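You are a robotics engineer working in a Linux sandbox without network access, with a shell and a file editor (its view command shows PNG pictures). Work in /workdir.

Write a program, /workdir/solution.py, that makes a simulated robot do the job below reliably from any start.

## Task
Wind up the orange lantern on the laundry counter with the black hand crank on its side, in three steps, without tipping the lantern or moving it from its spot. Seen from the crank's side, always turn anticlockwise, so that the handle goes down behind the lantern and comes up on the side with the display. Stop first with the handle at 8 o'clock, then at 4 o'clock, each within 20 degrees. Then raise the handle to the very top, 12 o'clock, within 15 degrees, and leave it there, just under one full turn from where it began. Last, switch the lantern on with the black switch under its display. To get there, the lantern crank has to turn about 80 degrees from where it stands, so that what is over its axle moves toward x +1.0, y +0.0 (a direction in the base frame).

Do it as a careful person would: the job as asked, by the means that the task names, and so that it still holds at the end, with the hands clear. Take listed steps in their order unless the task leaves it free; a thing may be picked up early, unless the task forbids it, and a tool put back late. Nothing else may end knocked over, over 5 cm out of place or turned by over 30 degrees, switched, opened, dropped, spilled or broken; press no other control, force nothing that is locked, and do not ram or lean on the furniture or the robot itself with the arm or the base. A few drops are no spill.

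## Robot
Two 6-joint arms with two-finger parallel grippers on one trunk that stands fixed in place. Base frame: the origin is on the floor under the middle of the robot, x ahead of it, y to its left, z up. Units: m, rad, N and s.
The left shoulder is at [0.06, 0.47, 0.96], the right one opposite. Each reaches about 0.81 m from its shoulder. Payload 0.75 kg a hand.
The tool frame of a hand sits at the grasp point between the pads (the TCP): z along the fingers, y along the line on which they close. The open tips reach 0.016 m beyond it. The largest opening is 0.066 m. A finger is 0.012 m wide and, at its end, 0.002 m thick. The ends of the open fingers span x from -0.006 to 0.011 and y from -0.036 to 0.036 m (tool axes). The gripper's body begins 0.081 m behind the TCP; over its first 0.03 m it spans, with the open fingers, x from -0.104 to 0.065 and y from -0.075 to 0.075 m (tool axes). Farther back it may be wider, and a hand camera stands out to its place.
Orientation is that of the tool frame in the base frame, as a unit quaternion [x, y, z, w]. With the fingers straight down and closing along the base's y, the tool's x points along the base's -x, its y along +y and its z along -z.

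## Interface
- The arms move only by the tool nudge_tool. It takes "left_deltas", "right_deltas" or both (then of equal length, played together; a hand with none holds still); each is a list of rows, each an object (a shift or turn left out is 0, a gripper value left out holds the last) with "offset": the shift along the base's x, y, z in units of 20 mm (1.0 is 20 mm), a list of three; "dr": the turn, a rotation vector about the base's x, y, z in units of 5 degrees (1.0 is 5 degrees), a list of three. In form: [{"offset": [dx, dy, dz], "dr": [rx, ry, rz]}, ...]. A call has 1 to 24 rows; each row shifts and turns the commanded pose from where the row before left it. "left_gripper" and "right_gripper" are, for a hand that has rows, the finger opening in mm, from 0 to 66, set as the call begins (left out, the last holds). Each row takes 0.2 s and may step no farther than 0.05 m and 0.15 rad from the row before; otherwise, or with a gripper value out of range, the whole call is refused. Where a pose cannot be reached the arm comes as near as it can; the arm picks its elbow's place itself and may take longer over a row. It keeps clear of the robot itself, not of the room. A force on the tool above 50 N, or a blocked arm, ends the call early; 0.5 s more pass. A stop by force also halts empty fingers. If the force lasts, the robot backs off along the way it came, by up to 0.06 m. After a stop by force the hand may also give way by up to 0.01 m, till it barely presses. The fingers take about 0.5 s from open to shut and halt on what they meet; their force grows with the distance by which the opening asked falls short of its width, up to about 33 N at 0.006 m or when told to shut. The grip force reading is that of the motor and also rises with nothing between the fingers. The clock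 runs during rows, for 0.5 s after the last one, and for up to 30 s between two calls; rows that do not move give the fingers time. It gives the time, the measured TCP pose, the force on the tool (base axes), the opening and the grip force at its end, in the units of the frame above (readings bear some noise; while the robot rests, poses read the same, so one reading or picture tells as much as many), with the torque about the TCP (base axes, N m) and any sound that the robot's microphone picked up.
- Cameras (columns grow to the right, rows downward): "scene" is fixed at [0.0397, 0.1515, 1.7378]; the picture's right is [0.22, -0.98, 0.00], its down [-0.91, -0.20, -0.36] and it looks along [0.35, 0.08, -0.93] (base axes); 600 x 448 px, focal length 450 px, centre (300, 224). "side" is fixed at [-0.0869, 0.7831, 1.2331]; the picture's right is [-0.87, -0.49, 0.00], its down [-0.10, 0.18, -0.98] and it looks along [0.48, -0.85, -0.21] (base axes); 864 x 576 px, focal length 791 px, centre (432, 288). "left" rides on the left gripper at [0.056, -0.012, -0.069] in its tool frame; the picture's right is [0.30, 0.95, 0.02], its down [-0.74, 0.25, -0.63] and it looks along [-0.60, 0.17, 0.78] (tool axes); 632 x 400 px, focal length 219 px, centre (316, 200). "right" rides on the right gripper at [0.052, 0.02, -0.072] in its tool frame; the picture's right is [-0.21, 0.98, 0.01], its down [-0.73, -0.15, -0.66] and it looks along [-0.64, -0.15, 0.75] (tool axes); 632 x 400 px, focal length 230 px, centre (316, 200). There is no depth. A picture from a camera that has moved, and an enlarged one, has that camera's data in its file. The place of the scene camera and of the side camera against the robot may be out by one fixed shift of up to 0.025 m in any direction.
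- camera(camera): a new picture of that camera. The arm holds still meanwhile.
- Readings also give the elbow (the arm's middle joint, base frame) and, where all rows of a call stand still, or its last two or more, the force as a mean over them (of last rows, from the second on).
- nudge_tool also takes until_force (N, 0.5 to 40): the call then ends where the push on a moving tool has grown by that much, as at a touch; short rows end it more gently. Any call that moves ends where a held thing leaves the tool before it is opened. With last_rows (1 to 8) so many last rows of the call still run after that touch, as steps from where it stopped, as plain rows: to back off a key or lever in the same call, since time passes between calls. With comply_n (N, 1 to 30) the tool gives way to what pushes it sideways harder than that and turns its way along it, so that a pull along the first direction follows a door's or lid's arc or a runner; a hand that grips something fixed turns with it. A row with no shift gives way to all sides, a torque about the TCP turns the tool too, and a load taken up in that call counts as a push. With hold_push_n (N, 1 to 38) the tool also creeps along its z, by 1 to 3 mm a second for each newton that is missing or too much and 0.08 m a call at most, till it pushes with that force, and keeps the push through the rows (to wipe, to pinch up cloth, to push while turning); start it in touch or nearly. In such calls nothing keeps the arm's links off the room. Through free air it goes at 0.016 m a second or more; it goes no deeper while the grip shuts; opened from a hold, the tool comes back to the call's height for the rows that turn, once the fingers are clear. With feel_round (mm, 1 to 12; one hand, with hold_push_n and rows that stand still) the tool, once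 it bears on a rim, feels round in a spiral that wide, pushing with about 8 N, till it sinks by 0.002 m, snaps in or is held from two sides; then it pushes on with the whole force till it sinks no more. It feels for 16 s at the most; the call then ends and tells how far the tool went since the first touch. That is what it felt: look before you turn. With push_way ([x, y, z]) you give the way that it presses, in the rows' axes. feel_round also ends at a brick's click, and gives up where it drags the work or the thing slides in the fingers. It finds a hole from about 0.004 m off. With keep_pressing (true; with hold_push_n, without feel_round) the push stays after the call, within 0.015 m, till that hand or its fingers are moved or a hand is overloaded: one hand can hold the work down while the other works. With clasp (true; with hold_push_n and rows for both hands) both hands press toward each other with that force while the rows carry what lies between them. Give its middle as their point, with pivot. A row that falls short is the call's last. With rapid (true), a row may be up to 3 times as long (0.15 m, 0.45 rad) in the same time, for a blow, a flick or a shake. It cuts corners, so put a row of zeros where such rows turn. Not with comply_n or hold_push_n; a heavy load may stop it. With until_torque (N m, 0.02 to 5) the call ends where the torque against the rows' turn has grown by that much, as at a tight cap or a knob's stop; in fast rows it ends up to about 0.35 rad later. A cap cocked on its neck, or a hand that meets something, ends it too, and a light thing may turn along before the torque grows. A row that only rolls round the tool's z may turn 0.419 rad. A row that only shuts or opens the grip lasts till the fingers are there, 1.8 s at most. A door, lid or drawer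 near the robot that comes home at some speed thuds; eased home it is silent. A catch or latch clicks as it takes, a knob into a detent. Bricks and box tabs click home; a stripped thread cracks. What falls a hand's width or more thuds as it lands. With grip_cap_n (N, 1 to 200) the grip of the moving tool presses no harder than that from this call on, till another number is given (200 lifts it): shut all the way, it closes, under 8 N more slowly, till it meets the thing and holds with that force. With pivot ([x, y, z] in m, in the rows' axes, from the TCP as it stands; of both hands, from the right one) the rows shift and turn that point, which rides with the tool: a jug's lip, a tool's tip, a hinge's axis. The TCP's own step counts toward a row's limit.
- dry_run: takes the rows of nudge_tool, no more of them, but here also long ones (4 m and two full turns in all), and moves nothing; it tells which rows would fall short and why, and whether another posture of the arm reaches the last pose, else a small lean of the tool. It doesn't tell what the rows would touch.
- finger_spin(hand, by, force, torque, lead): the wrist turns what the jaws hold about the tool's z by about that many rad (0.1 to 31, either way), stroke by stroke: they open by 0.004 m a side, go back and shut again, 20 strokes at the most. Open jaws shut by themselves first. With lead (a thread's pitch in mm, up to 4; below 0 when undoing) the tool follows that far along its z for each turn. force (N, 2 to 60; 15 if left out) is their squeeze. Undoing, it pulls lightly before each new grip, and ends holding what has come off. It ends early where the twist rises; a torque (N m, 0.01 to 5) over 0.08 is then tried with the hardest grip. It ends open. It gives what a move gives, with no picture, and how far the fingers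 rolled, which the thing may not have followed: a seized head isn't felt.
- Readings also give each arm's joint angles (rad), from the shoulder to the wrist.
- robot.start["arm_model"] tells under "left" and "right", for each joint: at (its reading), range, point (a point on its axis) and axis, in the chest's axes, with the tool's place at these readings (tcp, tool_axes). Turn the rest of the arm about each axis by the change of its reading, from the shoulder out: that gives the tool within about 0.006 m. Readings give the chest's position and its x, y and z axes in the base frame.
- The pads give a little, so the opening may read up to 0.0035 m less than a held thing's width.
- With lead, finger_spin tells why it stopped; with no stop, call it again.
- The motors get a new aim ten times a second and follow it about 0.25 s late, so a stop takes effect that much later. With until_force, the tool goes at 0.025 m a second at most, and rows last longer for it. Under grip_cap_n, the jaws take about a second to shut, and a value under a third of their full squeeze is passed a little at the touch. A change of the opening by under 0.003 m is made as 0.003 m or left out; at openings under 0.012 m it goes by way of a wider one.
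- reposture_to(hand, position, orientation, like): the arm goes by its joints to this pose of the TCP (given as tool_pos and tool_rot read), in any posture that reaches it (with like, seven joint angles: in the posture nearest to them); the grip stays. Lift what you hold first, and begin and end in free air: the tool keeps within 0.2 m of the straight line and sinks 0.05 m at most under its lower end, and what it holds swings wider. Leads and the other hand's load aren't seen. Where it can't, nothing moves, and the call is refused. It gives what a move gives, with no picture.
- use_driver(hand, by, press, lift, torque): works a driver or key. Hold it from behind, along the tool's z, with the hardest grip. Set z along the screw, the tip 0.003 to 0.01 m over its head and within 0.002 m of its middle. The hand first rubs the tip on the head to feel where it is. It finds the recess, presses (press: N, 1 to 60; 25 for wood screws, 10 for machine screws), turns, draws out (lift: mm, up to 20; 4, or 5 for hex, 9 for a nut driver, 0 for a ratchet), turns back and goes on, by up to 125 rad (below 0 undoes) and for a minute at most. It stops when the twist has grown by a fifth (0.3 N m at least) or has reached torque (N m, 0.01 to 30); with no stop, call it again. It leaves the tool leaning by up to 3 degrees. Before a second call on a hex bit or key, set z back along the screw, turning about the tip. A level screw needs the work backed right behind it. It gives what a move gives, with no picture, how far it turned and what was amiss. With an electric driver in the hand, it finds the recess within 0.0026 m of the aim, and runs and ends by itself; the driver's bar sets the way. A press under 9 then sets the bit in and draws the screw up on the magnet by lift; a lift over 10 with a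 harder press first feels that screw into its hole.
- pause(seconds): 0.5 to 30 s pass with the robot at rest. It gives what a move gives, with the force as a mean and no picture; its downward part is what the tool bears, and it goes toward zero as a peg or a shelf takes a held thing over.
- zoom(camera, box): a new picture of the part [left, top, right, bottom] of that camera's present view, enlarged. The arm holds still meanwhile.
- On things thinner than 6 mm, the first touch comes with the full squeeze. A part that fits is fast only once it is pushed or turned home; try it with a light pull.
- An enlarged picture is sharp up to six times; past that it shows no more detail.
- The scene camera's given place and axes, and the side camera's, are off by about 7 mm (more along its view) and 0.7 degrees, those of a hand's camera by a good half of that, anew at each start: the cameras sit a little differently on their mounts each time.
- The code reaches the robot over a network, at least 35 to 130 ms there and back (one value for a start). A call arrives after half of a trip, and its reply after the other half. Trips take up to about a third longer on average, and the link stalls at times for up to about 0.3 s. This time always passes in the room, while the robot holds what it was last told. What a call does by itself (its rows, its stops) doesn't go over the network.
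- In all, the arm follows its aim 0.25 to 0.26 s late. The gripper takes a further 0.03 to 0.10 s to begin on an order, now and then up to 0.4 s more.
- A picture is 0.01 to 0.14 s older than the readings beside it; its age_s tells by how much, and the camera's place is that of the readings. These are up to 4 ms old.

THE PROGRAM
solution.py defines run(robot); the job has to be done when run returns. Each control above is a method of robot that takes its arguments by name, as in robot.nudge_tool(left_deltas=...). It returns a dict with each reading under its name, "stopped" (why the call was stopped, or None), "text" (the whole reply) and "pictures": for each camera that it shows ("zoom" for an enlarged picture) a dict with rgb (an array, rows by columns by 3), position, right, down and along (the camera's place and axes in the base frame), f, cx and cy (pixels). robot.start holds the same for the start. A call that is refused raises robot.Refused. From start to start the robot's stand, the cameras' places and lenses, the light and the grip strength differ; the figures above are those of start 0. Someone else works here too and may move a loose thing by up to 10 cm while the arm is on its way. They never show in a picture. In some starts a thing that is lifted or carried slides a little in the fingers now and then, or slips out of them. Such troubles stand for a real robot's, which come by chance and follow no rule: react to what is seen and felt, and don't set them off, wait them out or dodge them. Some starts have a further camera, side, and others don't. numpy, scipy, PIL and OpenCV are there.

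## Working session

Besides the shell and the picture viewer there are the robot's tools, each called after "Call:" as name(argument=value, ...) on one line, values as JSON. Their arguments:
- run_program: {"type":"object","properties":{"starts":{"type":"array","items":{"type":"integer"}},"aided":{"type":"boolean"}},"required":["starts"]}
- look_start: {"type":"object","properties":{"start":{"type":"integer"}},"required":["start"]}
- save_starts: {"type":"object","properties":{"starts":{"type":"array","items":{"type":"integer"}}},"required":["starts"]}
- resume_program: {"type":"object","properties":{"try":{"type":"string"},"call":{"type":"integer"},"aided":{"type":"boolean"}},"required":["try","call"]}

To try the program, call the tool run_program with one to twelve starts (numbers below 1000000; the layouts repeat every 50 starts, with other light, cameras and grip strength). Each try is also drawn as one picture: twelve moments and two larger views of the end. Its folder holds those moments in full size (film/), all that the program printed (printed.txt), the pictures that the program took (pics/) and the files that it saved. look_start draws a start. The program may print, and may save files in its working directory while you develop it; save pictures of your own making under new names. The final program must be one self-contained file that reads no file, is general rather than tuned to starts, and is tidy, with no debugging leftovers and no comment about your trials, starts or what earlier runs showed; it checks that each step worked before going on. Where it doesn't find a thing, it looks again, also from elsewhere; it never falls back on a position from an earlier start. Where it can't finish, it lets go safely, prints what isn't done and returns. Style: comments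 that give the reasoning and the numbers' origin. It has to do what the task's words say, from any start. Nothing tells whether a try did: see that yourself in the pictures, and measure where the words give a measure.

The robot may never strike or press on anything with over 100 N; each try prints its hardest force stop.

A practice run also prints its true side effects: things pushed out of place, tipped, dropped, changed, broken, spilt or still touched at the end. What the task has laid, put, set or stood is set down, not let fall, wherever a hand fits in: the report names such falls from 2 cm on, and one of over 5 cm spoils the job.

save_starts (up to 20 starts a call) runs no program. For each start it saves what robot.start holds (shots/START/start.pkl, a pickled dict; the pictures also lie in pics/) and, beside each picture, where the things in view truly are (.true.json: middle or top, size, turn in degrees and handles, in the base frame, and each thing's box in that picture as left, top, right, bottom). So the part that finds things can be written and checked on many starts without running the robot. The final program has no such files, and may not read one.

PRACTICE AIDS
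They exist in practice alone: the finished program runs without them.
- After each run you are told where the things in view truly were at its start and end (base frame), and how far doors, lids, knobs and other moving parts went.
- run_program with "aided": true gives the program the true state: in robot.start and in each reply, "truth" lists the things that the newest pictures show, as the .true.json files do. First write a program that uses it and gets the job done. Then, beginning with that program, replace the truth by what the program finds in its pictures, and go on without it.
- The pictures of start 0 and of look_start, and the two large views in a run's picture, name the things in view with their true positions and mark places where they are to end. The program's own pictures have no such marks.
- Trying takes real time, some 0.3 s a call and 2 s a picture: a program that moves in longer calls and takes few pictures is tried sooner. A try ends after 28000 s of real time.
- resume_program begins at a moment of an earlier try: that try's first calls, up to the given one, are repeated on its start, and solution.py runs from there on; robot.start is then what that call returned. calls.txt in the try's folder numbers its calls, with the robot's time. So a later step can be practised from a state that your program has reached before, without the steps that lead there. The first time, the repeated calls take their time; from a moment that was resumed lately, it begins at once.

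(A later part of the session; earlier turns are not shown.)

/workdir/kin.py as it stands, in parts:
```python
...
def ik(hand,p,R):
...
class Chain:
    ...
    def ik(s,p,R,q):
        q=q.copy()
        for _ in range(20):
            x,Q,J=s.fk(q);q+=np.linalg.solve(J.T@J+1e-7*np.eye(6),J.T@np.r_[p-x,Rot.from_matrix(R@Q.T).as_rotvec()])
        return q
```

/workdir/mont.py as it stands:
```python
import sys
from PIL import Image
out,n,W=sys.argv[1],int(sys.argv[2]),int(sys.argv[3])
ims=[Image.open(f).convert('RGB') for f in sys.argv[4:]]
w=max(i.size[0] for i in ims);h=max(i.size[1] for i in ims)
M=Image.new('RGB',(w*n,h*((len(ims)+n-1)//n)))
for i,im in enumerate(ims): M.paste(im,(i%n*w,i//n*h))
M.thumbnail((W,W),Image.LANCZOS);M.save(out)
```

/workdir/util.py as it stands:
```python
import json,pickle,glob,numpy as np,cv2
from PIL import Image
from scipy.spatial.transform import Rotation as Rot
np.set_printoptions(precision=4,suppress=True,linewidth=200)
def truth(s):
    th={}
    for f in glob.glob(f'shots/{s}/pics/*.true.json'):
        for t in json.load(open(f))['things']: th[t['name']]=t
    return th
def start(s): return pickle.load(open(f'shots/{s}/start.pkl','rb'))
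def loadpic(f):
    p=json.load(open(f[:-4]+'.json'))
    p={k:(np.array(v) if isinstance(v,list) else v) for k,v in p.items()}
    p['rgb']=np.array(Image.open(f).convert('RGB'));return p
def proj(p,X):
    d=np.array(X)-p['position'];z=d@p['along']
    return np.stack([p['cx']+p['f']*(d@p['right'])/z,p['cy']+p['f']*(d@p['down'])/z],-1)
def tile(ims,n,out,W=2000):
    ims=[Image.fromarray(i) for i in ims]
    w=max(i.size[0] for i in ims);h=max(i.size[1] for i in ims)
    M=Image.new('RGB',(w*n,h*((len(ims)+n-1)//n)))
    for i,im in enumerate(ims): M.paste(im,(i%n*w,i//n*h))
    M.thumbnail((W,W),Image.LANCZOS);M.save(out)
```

```bash
cd /workdir && python mont.py pics/a.png 2 1700 start0/pics/000_scene.png start0/pics/000_side.png start0/pics/000_left.png start0/pics/000_right.png; ls runs/011_start1 runs/011_start1/pics; python -c "
from util import *
t=truth(0)
for k in t:
  if 'lantern' in k: print(t[k])
"
```

```text
runs/011_start1:
calls.txt
film
film.png
log.pkl
pics
printed.txt
solution.py

runs/011_start1/pics:
000_left.json
000_left.png
000_right.json
000_right.png
000_scene.json
000_scene.png
000_side.json
000_side.png
010_left.json
010_left.png
017_left.json
017_left.png
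021_left.json
021_left.png
027_left.json
027_left.png
031_left.json
031_left.png
037_left.json
037_left.png
042_left.json
042_left.png
048_left.json
048_left.png
{'name': 'lantern crank', 'centre': [0.462, 0.213, 0.99], 'handles': [[0.469, 0.224, 0.998]], 'moves': 'turns', 'axis': [-0.02, 1.0, 0.0], 'pivot': [0.44, 0.202, 0.964], 'now': 40.0, 'shut_open': [0.0, 360.0], 'box': [115, 116, 157, 164]}
{'name': 'lantern switch', 'centre': [0.392, 0.151, 0.929], 'handles': [[0.387, 0.151, 0.936]], 'moves': 'turns', 'axis': [-0.02, 1.0, 0.0], 'pivot': [0.393, 0.151, 0.929], 'now': -10.0, 'shut_open': [-10.0, 10.0], 'box': [88, 59, 121, 71]}
{'name': 'wind-up lantern', 'centre': [0.441, 0.152, 0.995], 'size': [0.112, 0.112, 0.222], 'yaw': -89.0, 'tilt': 0, 'foot_top_z': [0.884, 1.106], 'box': [0, 54, 173, 178]}
```

View /workdir/pics/a.png

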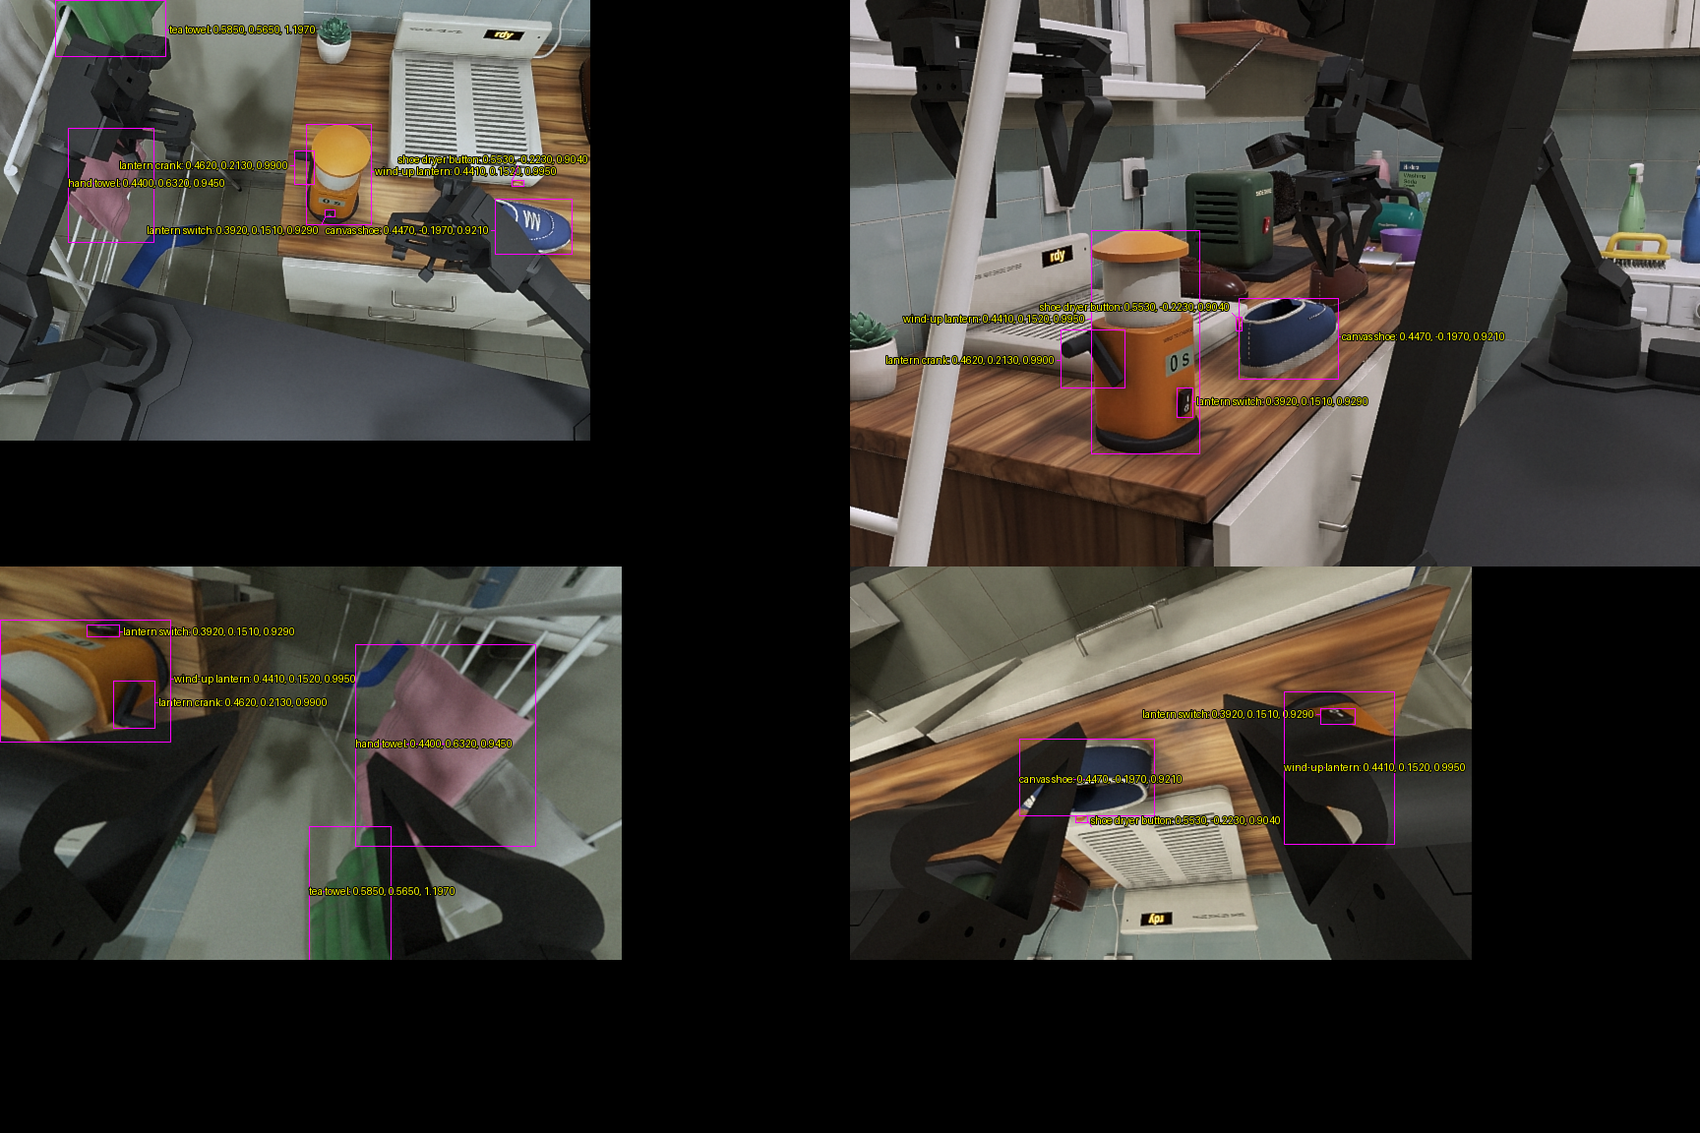

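View /workdir/runs/011_start1/film.png

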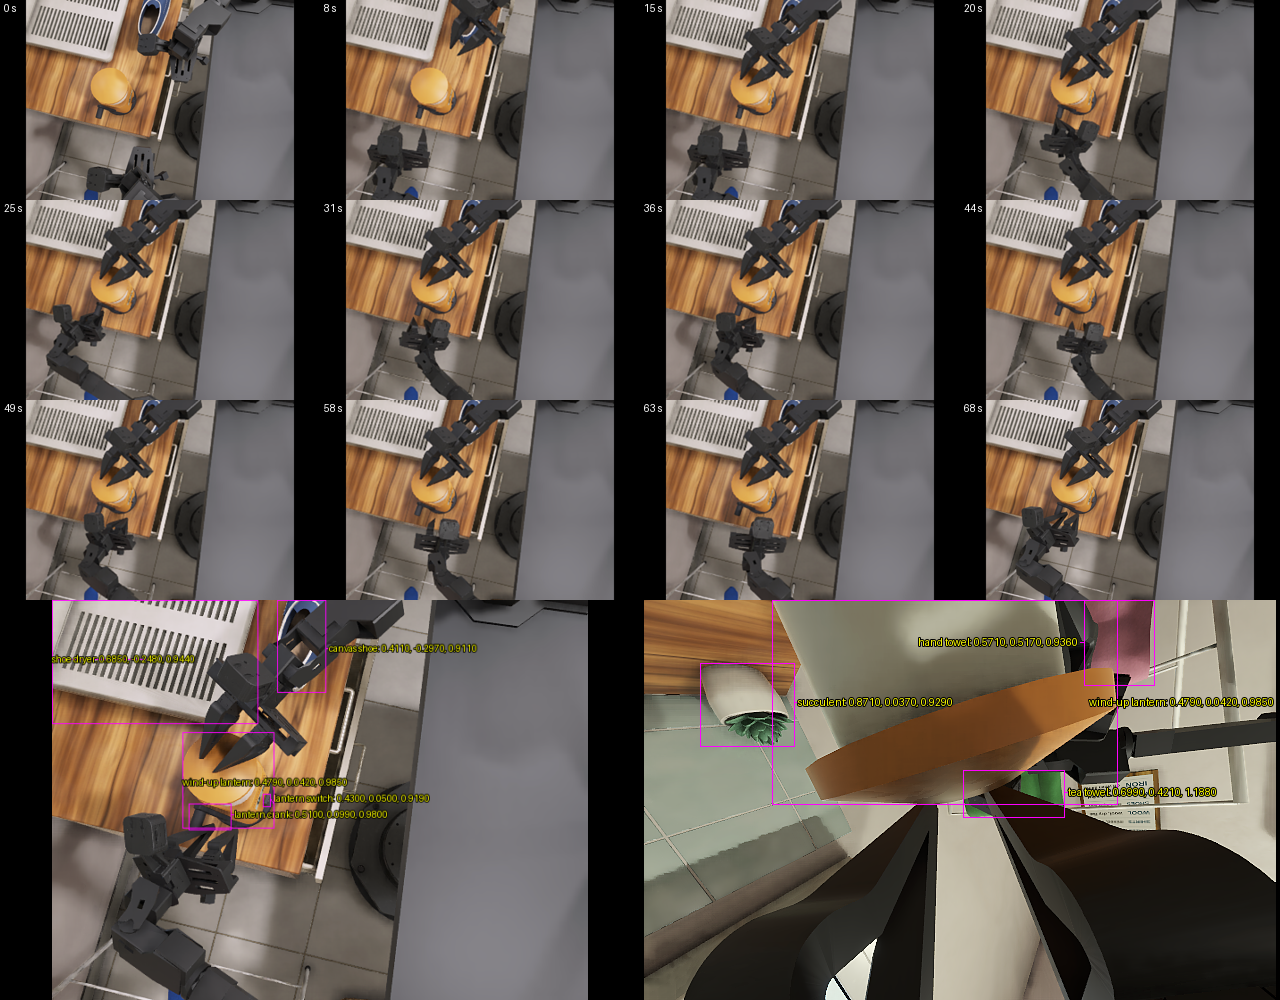

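```bash
cd /workdir && python mont.py pics/a.png 3 1900 runs/011_start1/pics/0{10,17,21,27,31,37,42,48}_left.png runs/006_start6/pics/*_left.png; ls runs/*/pics/*.png | wc -l; cat runs/011_start1/printed.txt | head -50
```

```text
175
l err [-2.1 -0.4 -2.7] [-0.3  1.4 -0.4] F [-19.1, 5.2, -4.5] 0.0659 40.0 [[0.48, 0.047, 0.985], -94.0, 0]
r err [  2.8   4.6 -10.4] [-1.3  1.8  1.2] F [10.6, 14.3, 7.3] 0.0243 40.0 [[0.48, 0.047, 0.985], -94.0, 0]
r err [ 0.2 -2.2 -2.3] [-0.3  1.   1.2] F [-15.0, -18.1, -10.3] 0.0243 40.0 [[0.48, 0.047, 0.985], -94.0, 0]
r err [2.  0.8 6.7] [0.7 0.5 1. ] F [11.1, 14.4, 11.6] 0.0243 40.0 [[0.48, 0.047, 0.985], -94.0, 0]
r err [ 1.3 -1.8  4.6] [ 6.4 -2.8  0.4] F [16.7, 15.6, 33.0] 0.0245 40.0 [[0.48, 0.047, 0.985], -94.0, 0]
l err [  2.2   0.1 -14.9] [ 1.2  2.1 -1.3] F [14.3, -6.0, -3.4] 0.04 40.0 [[0.48, 0.047, 0.985], -94.0, 0]
l err [-2.3  3.5 -2.5] [ 0.4  1.3 -1.1] F [-11.2, 8.2, 2.2] 0.04 40.0 [[0.48, 0.047, 0.985], -94.0, 0]
l err [-0.4  4.7 -3.6] [ 0.6  1.3 -0.9] F [-10.4, 8.5, 0.8] 0.0 40.0 [[0.479, 0.046, 0.985], -95.0, 0]
l err [-2.   3.1 -1.7] [ 0.1  0.8 -0.4] F [-15.8, 6.6, -1.5] 0.0 40.0 [[0.48, 0.043, 0.985], -100.0, 0]
    70
l err [-2.3  0.1 -2.7] [-0.3  1.  -0.5] F [-21.0, 7.6, -2.6] 0.0 40.0 [[0.48, 0.043, 0.985], -100.0, 0]
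    95
l err [-1.3  1.  -3.9] [-0.2  1.1 -0. ] F [-27.2, 10.6, -0.6] 0.0 40.0 [[0.48, 0.043, 0.985], -100.0, 0]
    120
l err [ 0.1  3.  -5.6] [0.1 1.5 0. ] F [-29.3, 12.0, -1.6] 0.04 40.0 [[0.479, 0.042, 0.985], -99.0, 0]
l err [ -0.7   1.3 -18.8] [ 0.9  2.5 -1.1] F [14.8, -7.1, -5.7] 0.04 40.0 [[0.479, 0.042, 0.985], -99.0, 0]
l err [ -0.5   1.1 -18.4] [ 0.8  2.5 -0.9] F [14.9, -6.0, -5.5] 0.0 40.0 [[0.479, 0.042, 0.985], -99.0, 0]
l err [-2.6 -0.5 -0.9] [-0.3  0.8 -0.7] F [-16.0, 6.5, 0.9] 0.0 40.0 [[0.479, 0.042, 0.985], -99.0, 0]
    150
l err [-3.6  1.6 -1.8] [-0.4  0.6 -0.3] F [-18.3, 6.7, 1.3] 0.0 40.0 [[0.479, 0.042, 0.985], -99.0, 0]
    180
l err [-2.7  0.3 -2.7] [0.2 1.  0.4] F [-23.5, 8.6, 1.5] 0.0 40.0 [[0.479, 0.042, 0.985], -99.0, 0]
    210
l err [-2.4  0.2 -2.7] [0.1 1.1 0.2] F [-22.0, 8.0, 2.3] 0.04 40.0 [[0.479, 0.042, 0.985], -99.0, 0]
l err [ -0.8   2.1 -15.2] [ 0.7  2.5 -1. ] F [13.3, -5.5, -5.4] 0.04 40.1 [[0.479, 0.042, 0.985], -99.0, 0]
l err [ -1.    2.3 -14.9] [ 0.5  2.2 -0.9] F [14.4, -7.2, -5.6] 0.0 40.1 [[0.479, 0.042, 0.985], -99.0, 0]
l err [-3.5  1.2 -0.9] [-0.   0.7 -0.4] F [-14.7, 5.3, 0.4] 0.0 40.1 [[0.479, 0.042, 0.985], -99.0, 0]
    240
l err [-2.3  1.5 -2.5] [ 0.   0.8 -0.1] F [-15.7, 6.5, -0.8] 0.0 40.1 [[0.479, 0.042, 0.985], -99.0, 0]
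    265
l err [-1.7  0.9 -2.4] [-0.1  1.   0.2] F [-20.7, 7.6, -0.5] 0.0 40.1 [[0.479, 0.042, 0.985], -99.0, 0]
    290
l err [-1.   0.8 -2.7] [-0.1  1.   0.2] F [-17.0, 5.8, -0.1] 0.04 40.1 [[0.479, 0.042, 0.985], -99.0, 0]
l err [  1.    1.1 -11.7] [ 0.9  2.4 -1. ] F [13.2, -7.0, -2.9] 0.04 40.1 [[0.479, 0.042, 0.985], -99.0, 0]
l err [  1.2   0.6 -10.8] [ 0.6  2.3 -1. ] F [10.8, -6.7, -2.8] 0.0 40.1 [[0.479, 0.042, 0.985], -99.0, 0]
l err [-3.7  0.8 -2. ] [-0.3  0.9 -0.5] F [-13.0, 6.1, -1.9] 0.0 40.1 [[0.479, 0.042, 0.985], -99.0, 0]
    315
l err [-2.5  0.4 -1.3] [-0.3  0.9 -0.4] F [-16.5, 7.0, -3.0] 0.0 40.1 [[0.479, 0.042, 0.985], -99.0, 0]
    335
l err [-1.4 -0.1 -2.4] [-0.2  0.9 -0. ] F [-21.6, 8.1, -2.7] 0.0 40.1 [[0.479, 0.042, 0.985], -99.0, 0]
    355
l err [-1.   0.  -2.5] [-0.2  1.3 -0.1] F [-21.8, 8.4, -3.5] 0.04 40.1 [[0.479, 0.042, 0.985], -99.0, 0]
```

View /workdir/pics/a.png

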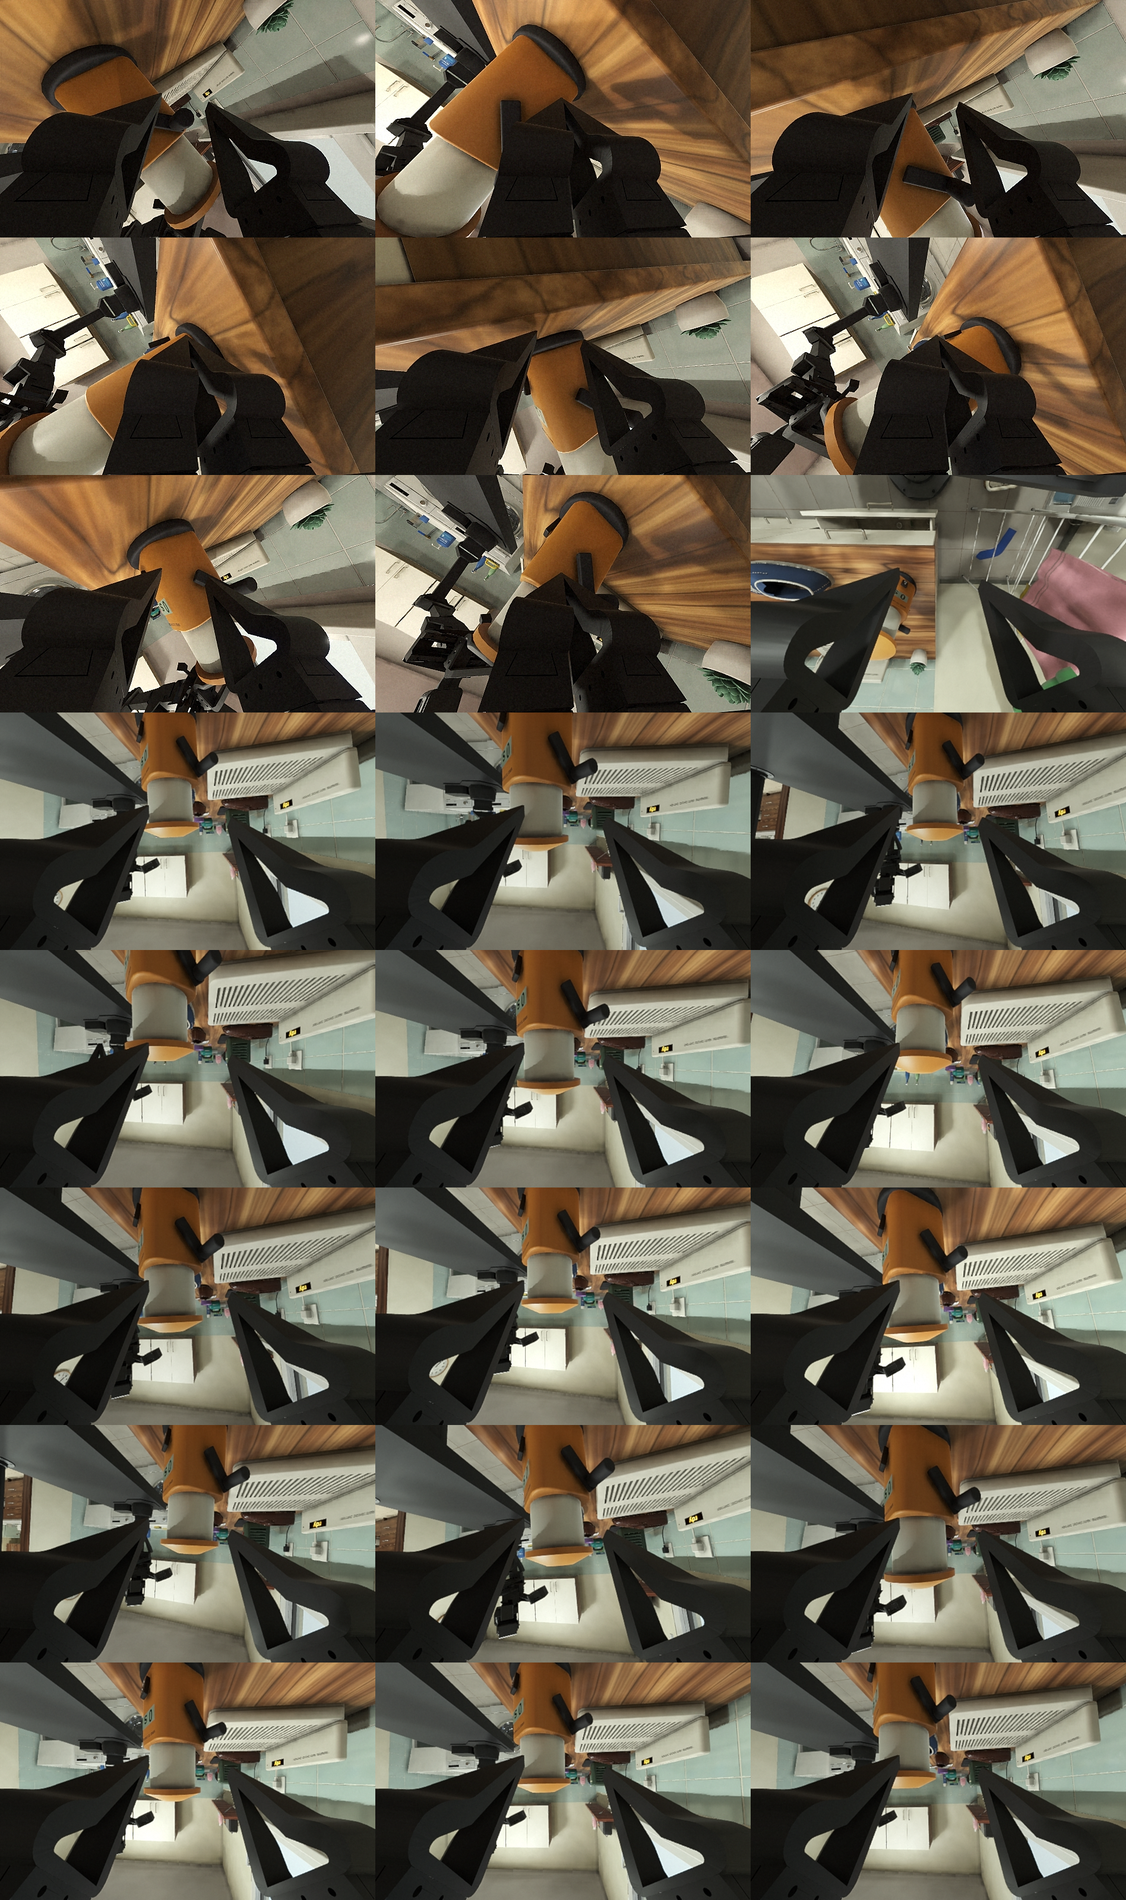

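```bash
cd /workdir && python room.py | cut -c1-170; python -c "
from util import *
for s in range(30):
  o=start(s);L=truth(s)['wind-up lantern'];print(s,np.round(o['left_tool_pos'],2),np.round(o['left_joint angles'],2),np.round(o['right_tool_pos'],2),np.round(o['right_joint angles'],2)[[0,5,6]],L['centre'][:2])
print(start(0)['arm_model'])
"
```

```text
(array([0.2081, 0.5328, 1.2977]), [0.002, 0.004, 0.003, 0.004]) (array([0.2194, 0.6298, 1.0696]), [0.015, 0.009, 0.012, 0.03]) (array([0.3027, 0.2414, 0.8927]), [0.031, 0
rack in counter frame [-0.0588  0.3006  0.4051] [-0.036   0.3956  0.1769] [array([0.1748, 0.2846, 0.2023]), array([0.448 , 0.2696, 0.2113]), array([0.4577, 0.2997, 0.2033
0 0.0 yaw 6.9 corner [0.303 0.241 0.893] lantern [ 0.127 -0.105] -89.0 rack [0.208 0.533 1.298] az 23 lant az -40 [-0.233  0.381]
1 0.001 yaw -4.7 corner [0.358 0.161 0.883] lantern [ 0.131 -0.104] -94.0 rack [0.323 0.466 1.288] az -1 lant az -45 [-0.157  0.419]
2 0.0 yaw 5.9 corner [0.333 0.202 0.884] lantern [ 0.104 -0.11 ] -37.0 rack [0.243 0.495 1.289] az 8 lant az -43 [-0.204  0.391]
3 0.001 yaw 3.5 corner [0.33  0.189 0.887] lantern [ 0.118 -0.119] -91.0 rack [0.252 0.486 1.292] az 5 lant az -45 [-0.203  0.408]
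4 0.0 yaw -2.1 corner [0.344 0.186 0.882] lantern [ 0.119 -0.119] -41.0 rack [0.296 0.488 1.287] az 4 lant az -46 [-0.163  0.426]
5 0.001 yaw -3.8 corner [0.273 0.172 0.896] lantern [ 0.131 -0.117] -96.0 rack [0.234 0.476 1.301] az 2 lant az -52 [-0.162  0.43 ]
6 0.0 yaw 5.9 corner [0.334 0.183 0.886] lantern [ 0.119 -0.116] -126.0 rack [0.245 0.476 1.291] az 2 lant az -44 [-0.219  0.396]
7 0.001 yaw 2.3 corner [0.352 0.164 0.899] lantern [ 0.127 -0.097] -36.0 rack [0.282 0.462 1.304] az -2 lant az -43 [-0.201  0.39 ]
8 0.0 yaw -0.1 corner [0.264 0.126 0.89 ] lantern [ 0.13  -0.086] -45.0 rack [0.206 0.426 1.295] az -17 lant az -52 [-0.188  0.386]
9 0.001 yaw 0.5 corner [0.376 0.101 0.885] lantern [ 0.127 -0.112] -89.0 rack [0.315 0.401 1.29 ] az -15 lant az -47 [-0.189  0.411]
10 0.001 yaw -6.0 corner [0.345 0.111 0.892] lantern [ 0.11  -0.111] -51.0 rack [0.318 0.416 1.297] az -12 lant az -51 [-0.125  0.427]
11 0.001 yaw 1.1 corner [0.286 0.208 0.892] lantern [ 0.122 -0.12 ] -93.0 rack [0.221 0.508 1.297] az 13 lant az -47 [-0.189  0.418]
12 0.028 yaw 1.8 corner [0.316 0.191 0.885] lantern [ 0.118 -0.096] -139.0 rack [0.248 0.489 1.29 ] az 6 lant az -45 [-0.189  0.39 ]
13 0.001 yaw -4.9 corner [0.369 0.015 0.889] lantern [ 0.125 -0.1  ] -141.0 rack [0.336 0.32  1.294] az -29 lant az -53 [-0.149  0.415]
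14 0.001 yaw -1.3 corner [0.305 0.205 0.883] lantern [ 0.128 -0.11 ] -87.0 rack [0.253 0.507 1.288] az 11 lant az -46 [-0.177  0.415]
15 0.001 yaw -0.8 corner [0.27  0.222 0.891] lantern [ 0.122 -0.105] -95.0 rack [0.215 0.523 1.296] az 19 lant az -47 [-0.176  0.408]
16 0.001 yaw 2.7 corner [0.296 0.191 0.893] lantern [ 0.116 -0.104] -86.0 rack [0.223 0.488 1.298] az 6 lant az -47 [-0.193  0.396]
17 0.001 yaw 4.0 corner [0.27  0.214 0.889] lantern [ 0.118 -0.105] -137.0 rack [0.19  0.51  1.294] az 17 lant az -46 [-0.205  0.393]
18 0.001 yaw 2.7 corner [0.313 0.167 0.894] lantern [ 0.132 -0.115] -40.0 rack [0.24  0.464 1.299] az -2 lant az -47 [-0.21   0.406]
19 0.001 yaw -4.4 corner [0.327 0.149 0.897] lantern [ 0.124 -0.113] -97.0 rack [0.291 0.453 1.302] az -4 lant az -49 [-0.151  0.427]
20 0.001 yaw -5.5 corner [0.331 0.196 0.883] lantern [ 0.114 -0.106] -147.0 rack [0.302 0.501 1.288] az 7 lant az -46 [-0.133  0.422]
21 0.001 yaw -3.2 corner [0.352 0.175 0.88 ] lantern [ 0.134 -0.112] -93.0 rack [0.31  0.478 1.285] az 2 lant az -45 [-0.169  0.422]
22 0.0 yaw -4.1 corner [0.368 0.13  0.897] lantern [ 0.122 -0.114] -46.0 rack [0.331 0.434 1.302] az -8 lant az -48 [-0.151  0.426]
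23 0.001 yaw 4.3 corner [0.321 0.243 0.882] lantern [ 0.112 -0.103] -83.0 rack [0.24  0.539 1.287] az 21 lant az -40 [-0.2   0.39]
24 0.001 yaw 6.6 corner [0.284 0.264 0.883] lantern [ 0.119 -0.123] -91.0 rack [0.191 0.555 1.288] az 33 lant az -41 [-0.226  0.4  ]
25 0.001 yaw 4.9 corner [0.333 0.2   0.895] lantern [ 0.129 -0.101] -35.0 rack [0.248 0.495 1.3  ] az 7 lant az -41 [-0.222  0.385]
26 0.001 yaw 4.5 corner [0.319 0.178 0.881] lantern [ 0.115 -0.108] -138.0 rack [0.237 0.474 1.286] az 1 lant az -46 [-0.205  0.394]
27 0.001 yaw -5.8 corner [0.316 0.152 0.898] lantern [ 0.12  -0.117] -142.0 rack [0.288 0.457 1.303] az -3 lant az -51 [-0.136  0.433]
28 0.001 yaw 4.3 corner [0.331 0.188 0.893] lantern [ 0.112 -0.121] -125.0 rack [0.249 0.483 1.298] az 4 lant az -45 [-0.203  0.407]
29 0.001 yaw 3.0 corner [0.335 0.168 0.893] lantern [ 0.113 -0.121] -92.0 rack [0.261 0.465 1.298] az -1 lant az -47 [-0.193  0.412]
0 [0.32 0.42 1.18] [ 0.21 -0.22  0.    1.41 -0.    1.97  0.21] [ 0.29 -0.02  1.07] [1.1  1.96 1.1 ] [0.441, 0.152]
1 [0.36 0.27 1.06] [ 0.59  0.02  0.    1.55 -0.    1.59  0.59] [ 0.29 -0.05  1.06] [1.08 1.78 1.08] [0.48, 0.047]
2 [0.29 0.2  1.14] [0.86 0.04 0.   1.24 0.   1.87 0.86] [ 0.29 -0.02  1.06] [1.1  1.88 1.09] [0.447, 0.104]
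3 [0.39 0.27 1.07] [0.55 0.11 0.   1.42 0.   1.63 0.55] [ 0.28 -0.06  1.06] [1.07 1.77 1.07] [0.455, 0.078]
4 [0.28 0.22 1.14] [ 0.85 -0.04  0.    1.34  0.    1.86  0.85] [ 0.29 -0.05  1.06] [1.08 1.77 1.08] [0.459, 0.062]
5 [0.31 0.18 1.07] [0.87 0.08 0.   1.42 0.   1.65 0.87] [ 0.28 -0.08  1.07] [1.06 1.75 1.06] [0.396, 0.046]
6 [0.29 0.2  1.13] [0.86 0.04 0.   1.27 0.   1.84 0.86] [ 0.28 -0.07  1.06] [1.07 1.73 1.06] [0.464, 0.08]
7 [0.35 0.23 1.08] [0.69 0.08 0.   1.42 0.   1.66 0.69] [ 0.28 -0.07  1.08] [1.07 1.78 1.06] [0.483, 0.072]
8 [0.26 0.13 1.1 ] [1.04 0.15 0.   1.25 0.   1.75 1.04] [ 0.28 -0.07  1.07] [1.07 1.75 1.06] [0.394, 0.04]
9 [0.31 0.18 1.06] [0.87 0.08 0.   1.46 0.   1.61 0.87] [ 0.27 -0.1   1.06] [1.05 1.67 1.05] [0.504, -0.01]
10 [0.31 0.17 1.11] [0.87 0.15 0.   1.22 0.   1.78 0.87] [ 0.26 -0.12  1.07] [1.04 1.67 1.04] [0.443, -0.011]
11 [0.28 0.22 1.13] [ 0.85 -0.05  0.    1.4   0.    1.8   0.85] [ 0.29 -0.03  1.07] [1.09 1.89 1.09] [0.41, 0.09]
12 [0.36 0.28 1.06] [0.55 0.   0.   1.55 0.   1.6  0.55] [ 0.29 -0.03  1.06] [1.09 1.85 1.09] [0.437, 0.099]
13 [0.27 0.09 1.07] [1.05 0.28 0.   1.18 0.   1.7  1.05] [ 0.29 -0.2   1.11] [0.86 1.74 0.86] [0.485, -0.095]
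14 [0.27 0.23 1.16] [ 0.85 -0.09  0.    1.34  0.    1.89  0.85] [ 0.29 -0.05  1.06] [1.08 1.77 1.08] [0.43, 0.092]
15 [0.38 0.46 1.11] [ 0.04 -0.12  0.    1.55 -0.    1.72  0.04] [ 0.4  -0.47  1.04] [-0.    1.49 -0.  ] [0.391, 0.115]
16 [0.27 0.23 1.15] [ 0.85 -0.09  0.    1.35  0.    1.89  0.85] [ 0.29 -0.03  1.07] [1.09 1.9  1.09] [0.416, 0.092]
17 [0.3  0.29 1.14] [ 0.64 -0.14  0.    1.45  0.    1.84  0.64] [ 0.4  -0.47  1.04] [0.   1.49 0.  ] [0.395, 0.117]
18 [0.29 0.21 1.11] [ 0.86 -0.01  0.    1.41 -0.    1.75  0.86] [ 0.28 -0.06  1.07] [1.07 1.8  1.07] [0.45, 0.058]
19 [0.31 0.17 1.08] [0.87 0.12 0.   1.37 0.   1.66 0.87] [ 0.28 -0.07  1.07] [1.07 1.79 1.07] [0.442, 0.026]
20 [0.34 0.25 1.06] [ 0.68 -0.01  0.    1.57  0.    1.58  0.67] [ 0.29 -0.03  1.06] [1.09 1.83 1.09] [0.435, 0.079]
21 [0.34 0.24 1.08] [0.68 0.03 0.   1.47 0.   1.66 0.68] [ 0.28 -0.06  1.06] [1.07 1.74 1.07] [0.479, 0.056]
22 [0.26 0.13 1.07] [1.04 0.13 0.   1.35 0.   1.67 1.04] [ 0.27 -0.11  1.07] [1.04 1.69 1.04] [0.482, 0.008]
23 [0.29 0.33 1.08] [ 0.53 -0.29  0.    1.8  -0.    1.64  0.53] [ 0.4  -0.47  1.04] [-0.    1.49 -0.  ] [0.44, 0.149]
24 [0.27 0.37 1.14] [ 0.44 -0.39  0.    1.7  -0.    1.84  0.44] [ 0.29 -0.    1.06] [1.12 2.09 1.11] [0.417, 0.155]
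25 [0.28 0.22 1.16] [ 0.85 -0.03  0.    1.26  0.    1.92  0.85] [ 0.29 -0.03  1.07] [1.09 1.9  1.09] [0.47, 0.11]
26 [0.36 0.3  1.06] [ 0.51 -0.04  0.    1.62  0.    1.58  0.5 ] [ 0.29 -0.04  1.06] [1.08 1.78 1.08] [0.442, 0.08]
27 [0.35 0.23 1.08] [0.69 0.06 0.   1.45 0.   1.65 0.69] [ 0.28 -0.06  1.08] [1.07 1.8  1.07] [0.424, 0.024]
28 [0.4  0.28 1.07] [0.52 0.1  0.   1.4  0.   1.65 0.52] [ 0.29 -0.04  1.07] [1.08 1.83 1.08] [0.452, 0.076]
29 [0.36 0.22 1.07] [0.7  0.1  0.   1.4  0.   1.65 0.7 ] [ 0.29 -0.05  1.07] [1.08 1.82 1.08] [0.454, 0.053]
{'left': {'at': [0.20665, -0.22375, 0.0, 1.40866, -0.00157, 1.96803, 0.20525], 'range': [[-3.05433, 3.05433], [-1.81514, 1.22173], [0.0, 0.0], [0.03491, 3.10669], [-3.05433, 3.05433], [-1.8326, 2.19911], [-3.05433, 3.05433]], 'point': [[0.06, 0.47, -0.048], [0.06, 0.47, 0.0], [0.06, 0.47, 0.0], [0.0517, 0.4717, 0.3057], [0.2331, 0.4337, 0.381], [0.3237, 0.4147, 0.4186], [0.3226, 0.4151, 0.3139]], 'axis': [[0.0, 0.0, -1.0], [0.2051, 0.9787, 0.0], [0.0, 0.0, 0.0], [0.2051, 0.9787, 0.0], [-0.9068, 0.1901, -0.3763], [0.2045, 0.9789, 0.0015], [0.011, -0.0038, 0.9999]], 'slides': [False, False, False, False, False, False, False], 'tcp': [0.3216, 0.4155, 0.2189], 'tool_axes': [[-0.9999, -0.0001, 0.0102], [-0.0001, 1.0, 0.0038], [-0.0102, 0.0038, -0.9999]]}, 'right': {'at': [1.10148, 0.66567, 0.0, 0.53075, 0.00087, 1.9614, 1.09991], 'range': [[-3.05433, 3.05433], [-1.81514, 1.22173], [0.0, 0.0], [0.03491, 3.10669], [-3.05433, 3.05433], [-1.8326, 2.19911], [-3.05433, 3.05433]], 'point': [[0.06, -0.47, -0.0481], [0.06, -0.47, 0.0], [0.06, -0.47, 0.0], [0.165, -0.263, 0.1992], [0.2492, -0.097, 0.2723], [0.2913, -0.014, 0.3089], [0.2904, -0.0154, 0.2042]], 'axis': [[0.0, 0.0, 1.0], [-0.8919, 0.4523, 0.0], [0.0, 0.0, 0.0], [-0.8919, 0.4523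, 0.0], [0.4209, 0.8301, 0.3658], [-0.892, 0.452, 0.0008], [-0.008, -0.0141, -0.9999]], 'slides': [False, False, False, False, False, False, False], 'tcp': [0.2897, -0.0168, 0.1092], 'tool_axes': [[-1.0, -0.0011, 0.0072], [-0.0012, 0.9999, -0.0141], [-0.0072, -0.0141, -0.9999]]}}
```

```bash
cd /workdir && cat > c6.py <<'E'
from util import *
from kin import *
import sys
for r in sys.argv[1:]:
  s=int(r.split('start')[1]);st=start(s);log=pickle.load(open(f'runs/{r}/log.pkl','rb'))
  for h in('left','right'):
    C=Chain(st,h);qp=np.array(st[h+'_joint angles'])[C.J]
    for e in log:
        if 'cmd' not in e or e.get('hand','left')!=h: continue
        o=e['o'];q=np.array(o[h+'_joint angles'])[C.J]
        qm=C.ik(np.array(o[h+'_tool_pos']),Rot.from_quat(o[h+'_tool_rot']).as_matrix(),q);qc=C.ik(*e['cmd'],q)
        print(h[0],' '.join('%5.0f'%v for v in(q-qp)*1000),'|',' '.join('%5.1f'%v for v in (qm-qc)*1000),'|','%.1f'%(np.abs(q-qm).max()*1000));qp=q
E
python c6.py 011_start1 009_start18 | cut -c1-90 | head -75
```

```text
l  -275   480  -371   848  -244 -2061 |  -1.6   9.7  -3.7   9.6  18.4   5.2 | 2.6
l   164  -238   663   620  -873 -1278 | -11.4  36.0 -22.1 -71.9  30.8  60.3 | 2.5
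l    29    53   -63    33   -26   -15 | -12.9  -1.3  -1.6 -68.0  31.1  62.1 | 5.6
l    -1     1    -3    -5    -3     1 | -15.6   2.3  -4.5 -71.0  28.7  62.6 | 4.4
l   -58   171  -357  -620   406   952 |  -6.8  -0.8   4.6   1.3  17.6  -2.7 | 0.9
l   -40   236  -364   -57   423   399 |  -1.8   7.1  -0.3   9.7  13.5  -3.4 | 3.7
l   -30   297  -433    92   396   391 |  -2.8   5.1   9.7   9.7   3.3  -1.3 | 3.7
l    -3    15   -23     0    12    12 |  -6.4  18.8 -11.9   8.5  15.9  10.0 | 2.2
l   110  -542  1091   470 -1166 -1569 |  -9.5  39.5 -17.2 -46.9  31.3  40.3 | 1.0
l     0     0     0     7     0    -3 |  -9.0  39.0 -16.1 -39.4  29.2  37.1 | 1.1
l   -35    73  -232  -463   382   792 |  -1.5   4.4  -2.5   6.0  18.1  -3.7 | 2.5
l   -37   169  -257   -38   445   431 |  -2.7  -3.4  18.2  10.2   3.7 -12.7 | 1.6
l   -19   192  -237   138   374   409 |   0.1  -3.9  22.7   5.6  -5.4   1.3 | 1.9
l     0     4    -7     2     5     2 |   0.1   0.9  14.6   6.6  -0.1   2.8 | 3.0
l   129  -536   908   308 -1180 -1479 | -12.0  36.0 -14.5 -35.4  33.4  30.2 | 4.2
l     2    -4     5    14    -3   -15 | -12.2  34.1  -8.6 -16.4  30.9   9.8 | 2.1
l   -46    39  -245  -432   438   785 |  -1.5  -1.7   6.8   2.5  11.9  -2.2 | 3.4
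l   -43   153  -277   -14   414   380 |  -2.1   1.9   8.8   4.2   6.4  -1.6 | 2.0
l   -33   199  -295   136   350   376 |  -2.2   0.8  15.0   8.7   1.1  -0.2 | 1.0
l     0     4    -7     0     2     3 |  -2.5   4.0  10.0   8.9   2.2   1.2 | 1.8
l   169  -573   918   364 -1298 -1647 | -14.2  29.6 -18.3 -70.3  35.9  66.5 | 5.1
l     0     0     2     9    -2    -9 | -13.5  29.0 -18.2 -60.9  35.1  59.3 | 4.0
l   -65    70  -288  -518   394   801 |  -3.3  -0.1   8.7  14.1  14.6 -10.7 | 1.7
l   -54   175  -320   -65   379   340 |  -2.6   3.0   3.6  11.3  12.7  -5.5 | 0.9
l   -43   235  -370    54   351   316 |  -1.1   4.3   6.0   9.6   4.2   1.0 | 0.9
l     0     6    -7     2     7     5 |  -2.2   9.6  -1.6  12.2  10.6   5.5 | 1.5
r  -200  -424   658    73 -1343 -1153 | -10.0  29.2 -23.2  73.5  32.0 -70.9 | 1.6
r    -4   373  -480    -3    82     7 | -12.8  -0.8   0.3  68.3  16.2 -63.8 | 2.8
r     2     7    87    12  -110    -9 | -11.1   5.7 -29.1  78.1  20.7 -70.6 | 4.2
r    -2   -36   135    70  -213   -49 | -12.7 -29.0 103.4 154.8 -189.7 -127.8 | 4.4
l   -40  -159   632  -164 -1290  -621 |  -3.8  -8.9   8.2  32.2   8.0 -31.3 | 0.9
l     0     0     0    -3     0   -13 | -10.3  18.1  -2.7  56.7  -2.5 -54.8 | 5.2
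l    -7     0     0     5    -2    -8 |  -6.5  -1.0   4.0  42.3  12.4 -48.6 | 4.4
l     0    -7     5   -14    -2    36 |  -6.3  18.6  -3.0  41.6   1.9 -43.1 | 4.7
l     8     0     0     5    -3    -3 |  -9.0  -4.8   3.2  42.0   5.4 -42.7 | 1.1
l    -1    -9     2     5    10     0 |  -4.6  17.7   1.0  39.3   5.2 -43.7 | 4.3
l   -13     0    -2     0    -1   -14 |  -7.6  -2.7   5.1  51.8   2.9 -51.1 | 1.1
l     6     0     2     7     0    -5 | -12.5  10.4  -5.0  50.7   5.2 -53.9 | 2.2
l     0     3     0    -5   -13    15 |  -3.6 -14.4  -0.5  34.9   0.9 -36.9 | 2.3
l     0     0     0    -9    16    -1 |  -6.0  22.9  -4.3  27.0  -2.1 -29.0 | 2.0
l     0    -5     0     4     2   -11 |  -6.3  20.5  -0.5  33.7   7.7 -30.8 | 5.2
l     0     0     5    12   -19    -2 |  -7.1 -11.0   2.6  41.9   0.2 -43.3 | 2.9
l     7     0     0   -29     8    23 |  -9.2  -0.6   9.2  29.3  -3.7 -32.0 | 3.7
l     1     9     0    12     9   -33 |  -7.0 -13.6   6.8  35.7   2.6 -35.8 | 4.1
l     0   -10     2    -9   -10     9 |  -8.4  16.2   3.1  36.2   2.3 -38.8 | 4.0
l    -3     0    -2    12     0   -11 |  -9.5  10.3  14.3  50.7   4.1 -51.0 | 2.2
l    -9     0    -1    11     7     7 |  -7.9 -12.1  12.6  45.2   2.4 -46.2 | 3.0
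l    11     0     0   -13     0     4 | -10.2 -11.9  -0.2  42.9   6.1 -35.4 | 5.5
l     3     0    -4    -1    -7    10 |  -9.7   7.7  10.5  48.1   4.7 -47.4 | 4.8
l     0     0     0     0     1    -2 |  -3.9  13.5   7.1  34.3  -3.0 -29.7 | 2.6
l     0     6     0    -4     2     0 |  -2.6 -16.0  -0.6  33.6   2.7 -28.2 | 1.1
l    -9     0    -3     7     0    -3 |  -2.9  15.6   9.9  38.7   5.5 -38.4 | 2.4
l     6     0     1    14     2     3 |  -9.7 -12.4  -6.0  41.0   2.3 -46.9 | 3.9
l     3     0    -5   -23    -9    -8 |  -4.4   1.5  10.1  35.4   3.9 -35.5 | 8.1
l    -3     2     0    16     9    -9 |  -2.9 -10.3   3.4  39.6   5.7 -39.8 | 2.8
l     5     0     0     2    -5    23 |  -6.7   9.2   3.6  36.9   7.3 -38.3 | 1.2
l   -11     0     0     0    -2     7 |  -4.7   8.5   6.7  41.0  -0.1 -45.2 | 5.1
l     4     0     5    -9     7     3 |  -8.4  -5.8   0.7  45.7   7.2 -40.8 | 5.1
l    -4     5     2    -2     0   -21 |  -5.1 -18.0   0.4  37.6  -1.6 -34.3 | 2.1
l     0     0    -9    14    10   -19 |  -7.8   7.5  11.6  48.3   2.2 -49.7 | 1.3
r  -146  -164   239    66 -1227 -1130 | -12.2   3.3  -7.6  61.1  20.8 -51.1 | 2.1
r     2     0     5    -7     9     7 | -13.0  12.4 -21.7  56.2  12.4 -52.6 | 3.4
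r    -4    14   -11    -7     1     4 |  -6.5   2.4  -8.9  51.6  22.4 -41.9 | 4.3
r    -3     0     4    -3    -1     0 |  -7.1  29.0 -20.6  55.1  13.4 -51.3 | 2.0
r     7     2     0    -4     7   -12 | -12.3   3.7 -20.6  52.2  18.8 -46.9 | 2.0
r    -6    12     0    11    -6    17 |  -5.4   4.5 -18.9  53.5  19.5 -47.3 | 1.3
r    -1     0     3    -9    -7    12 |  -4.8  43.5 -19.0  45.9  21.0 -45.7 | 2.2
r     0     0    -7    12     0   -33 |  -7.0  28.2 -13.2  58.8  21.4 -49.6 | 3.6
r     0     0     0    -5     0    26 |  -5.1  44.1 -11.5  55.0  12.1 -53.2 | 1.9
r     7    -2     9     9    13   -31 | -14.3  11.2 -14.0  57.1  10.7 -48.6 | 4.2
r    -7     0   -10   -18    -9    12 |  -7.6  35.1 -13.2  49.6  23.6 -49.9 | 4.3
r    -2    -3     1    19     3   -21 | -10.0  43.3 -26.7  61.8  17.9 -54.2 | 3.9
r     2     2    -1     0    -5    -3 | -11.6  15.0 -14.8  66.6  27.1 -60.2 | 2.9
r     0    -2     0    -5     0    10 |  -8.6  28.3 -23.0  48.3  20.0 -46.6 | 4.2
r     3     0    -6    -2     5    16 | -14.2  45.5 -15.6  48.3  11.0 -46.4 | 2.4
```

```bash
cd /workdir && ls runs/004_start1/pics/*.png && python -c "
from util import *
import glob
fs=sorted(glob.glob('runs/004_start1/pics/*_left.png'))
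ims=[]
def g(im):
    im=cv2.resize((255*(im/255)**0.5).astype(np.uint8)[130:],None,fx=1.5,fy=1.5)
    for x in range(0,632,50): cv2.line(im,(int(x*1.5),0),(int(x*1.5),6),(255,0,0)); cv2.putText(im,str(x),(int(x*1.5),18),0,0.4,(255,0,0))
    for y in range(150,400,50): cv2.line(im,(0,int((y-130)*1.5)),(6,int((y-130)*1.5)),(255,0,0)); cv2.putText(im,str(y),(8,int((y-130)*1.5)),0,0.4,(255,0,0))
    return im
tile([g(loadpic(f)['rgb']) for f in fs[-4:]],2,'pics/a.png')
"
```

```text
runs/004_start1/pics/000_left.png
runs/004_start1/pics/000_right.png
runs/004_start1/pics/000_scene.png
runs/004_start1/pics/000_side.png
runs/004_start1/pics/002_zoom.png
runs/004_start1/pics/004_left.png
runs/004_start1/pics/007_left.png
runs/004_start1/pics/009_left.png
runs/004_start1/pics/010_zoom.png
runs/004_start1/pics/013_zoom.png
runs/004_start1/pics/015_left.png
```

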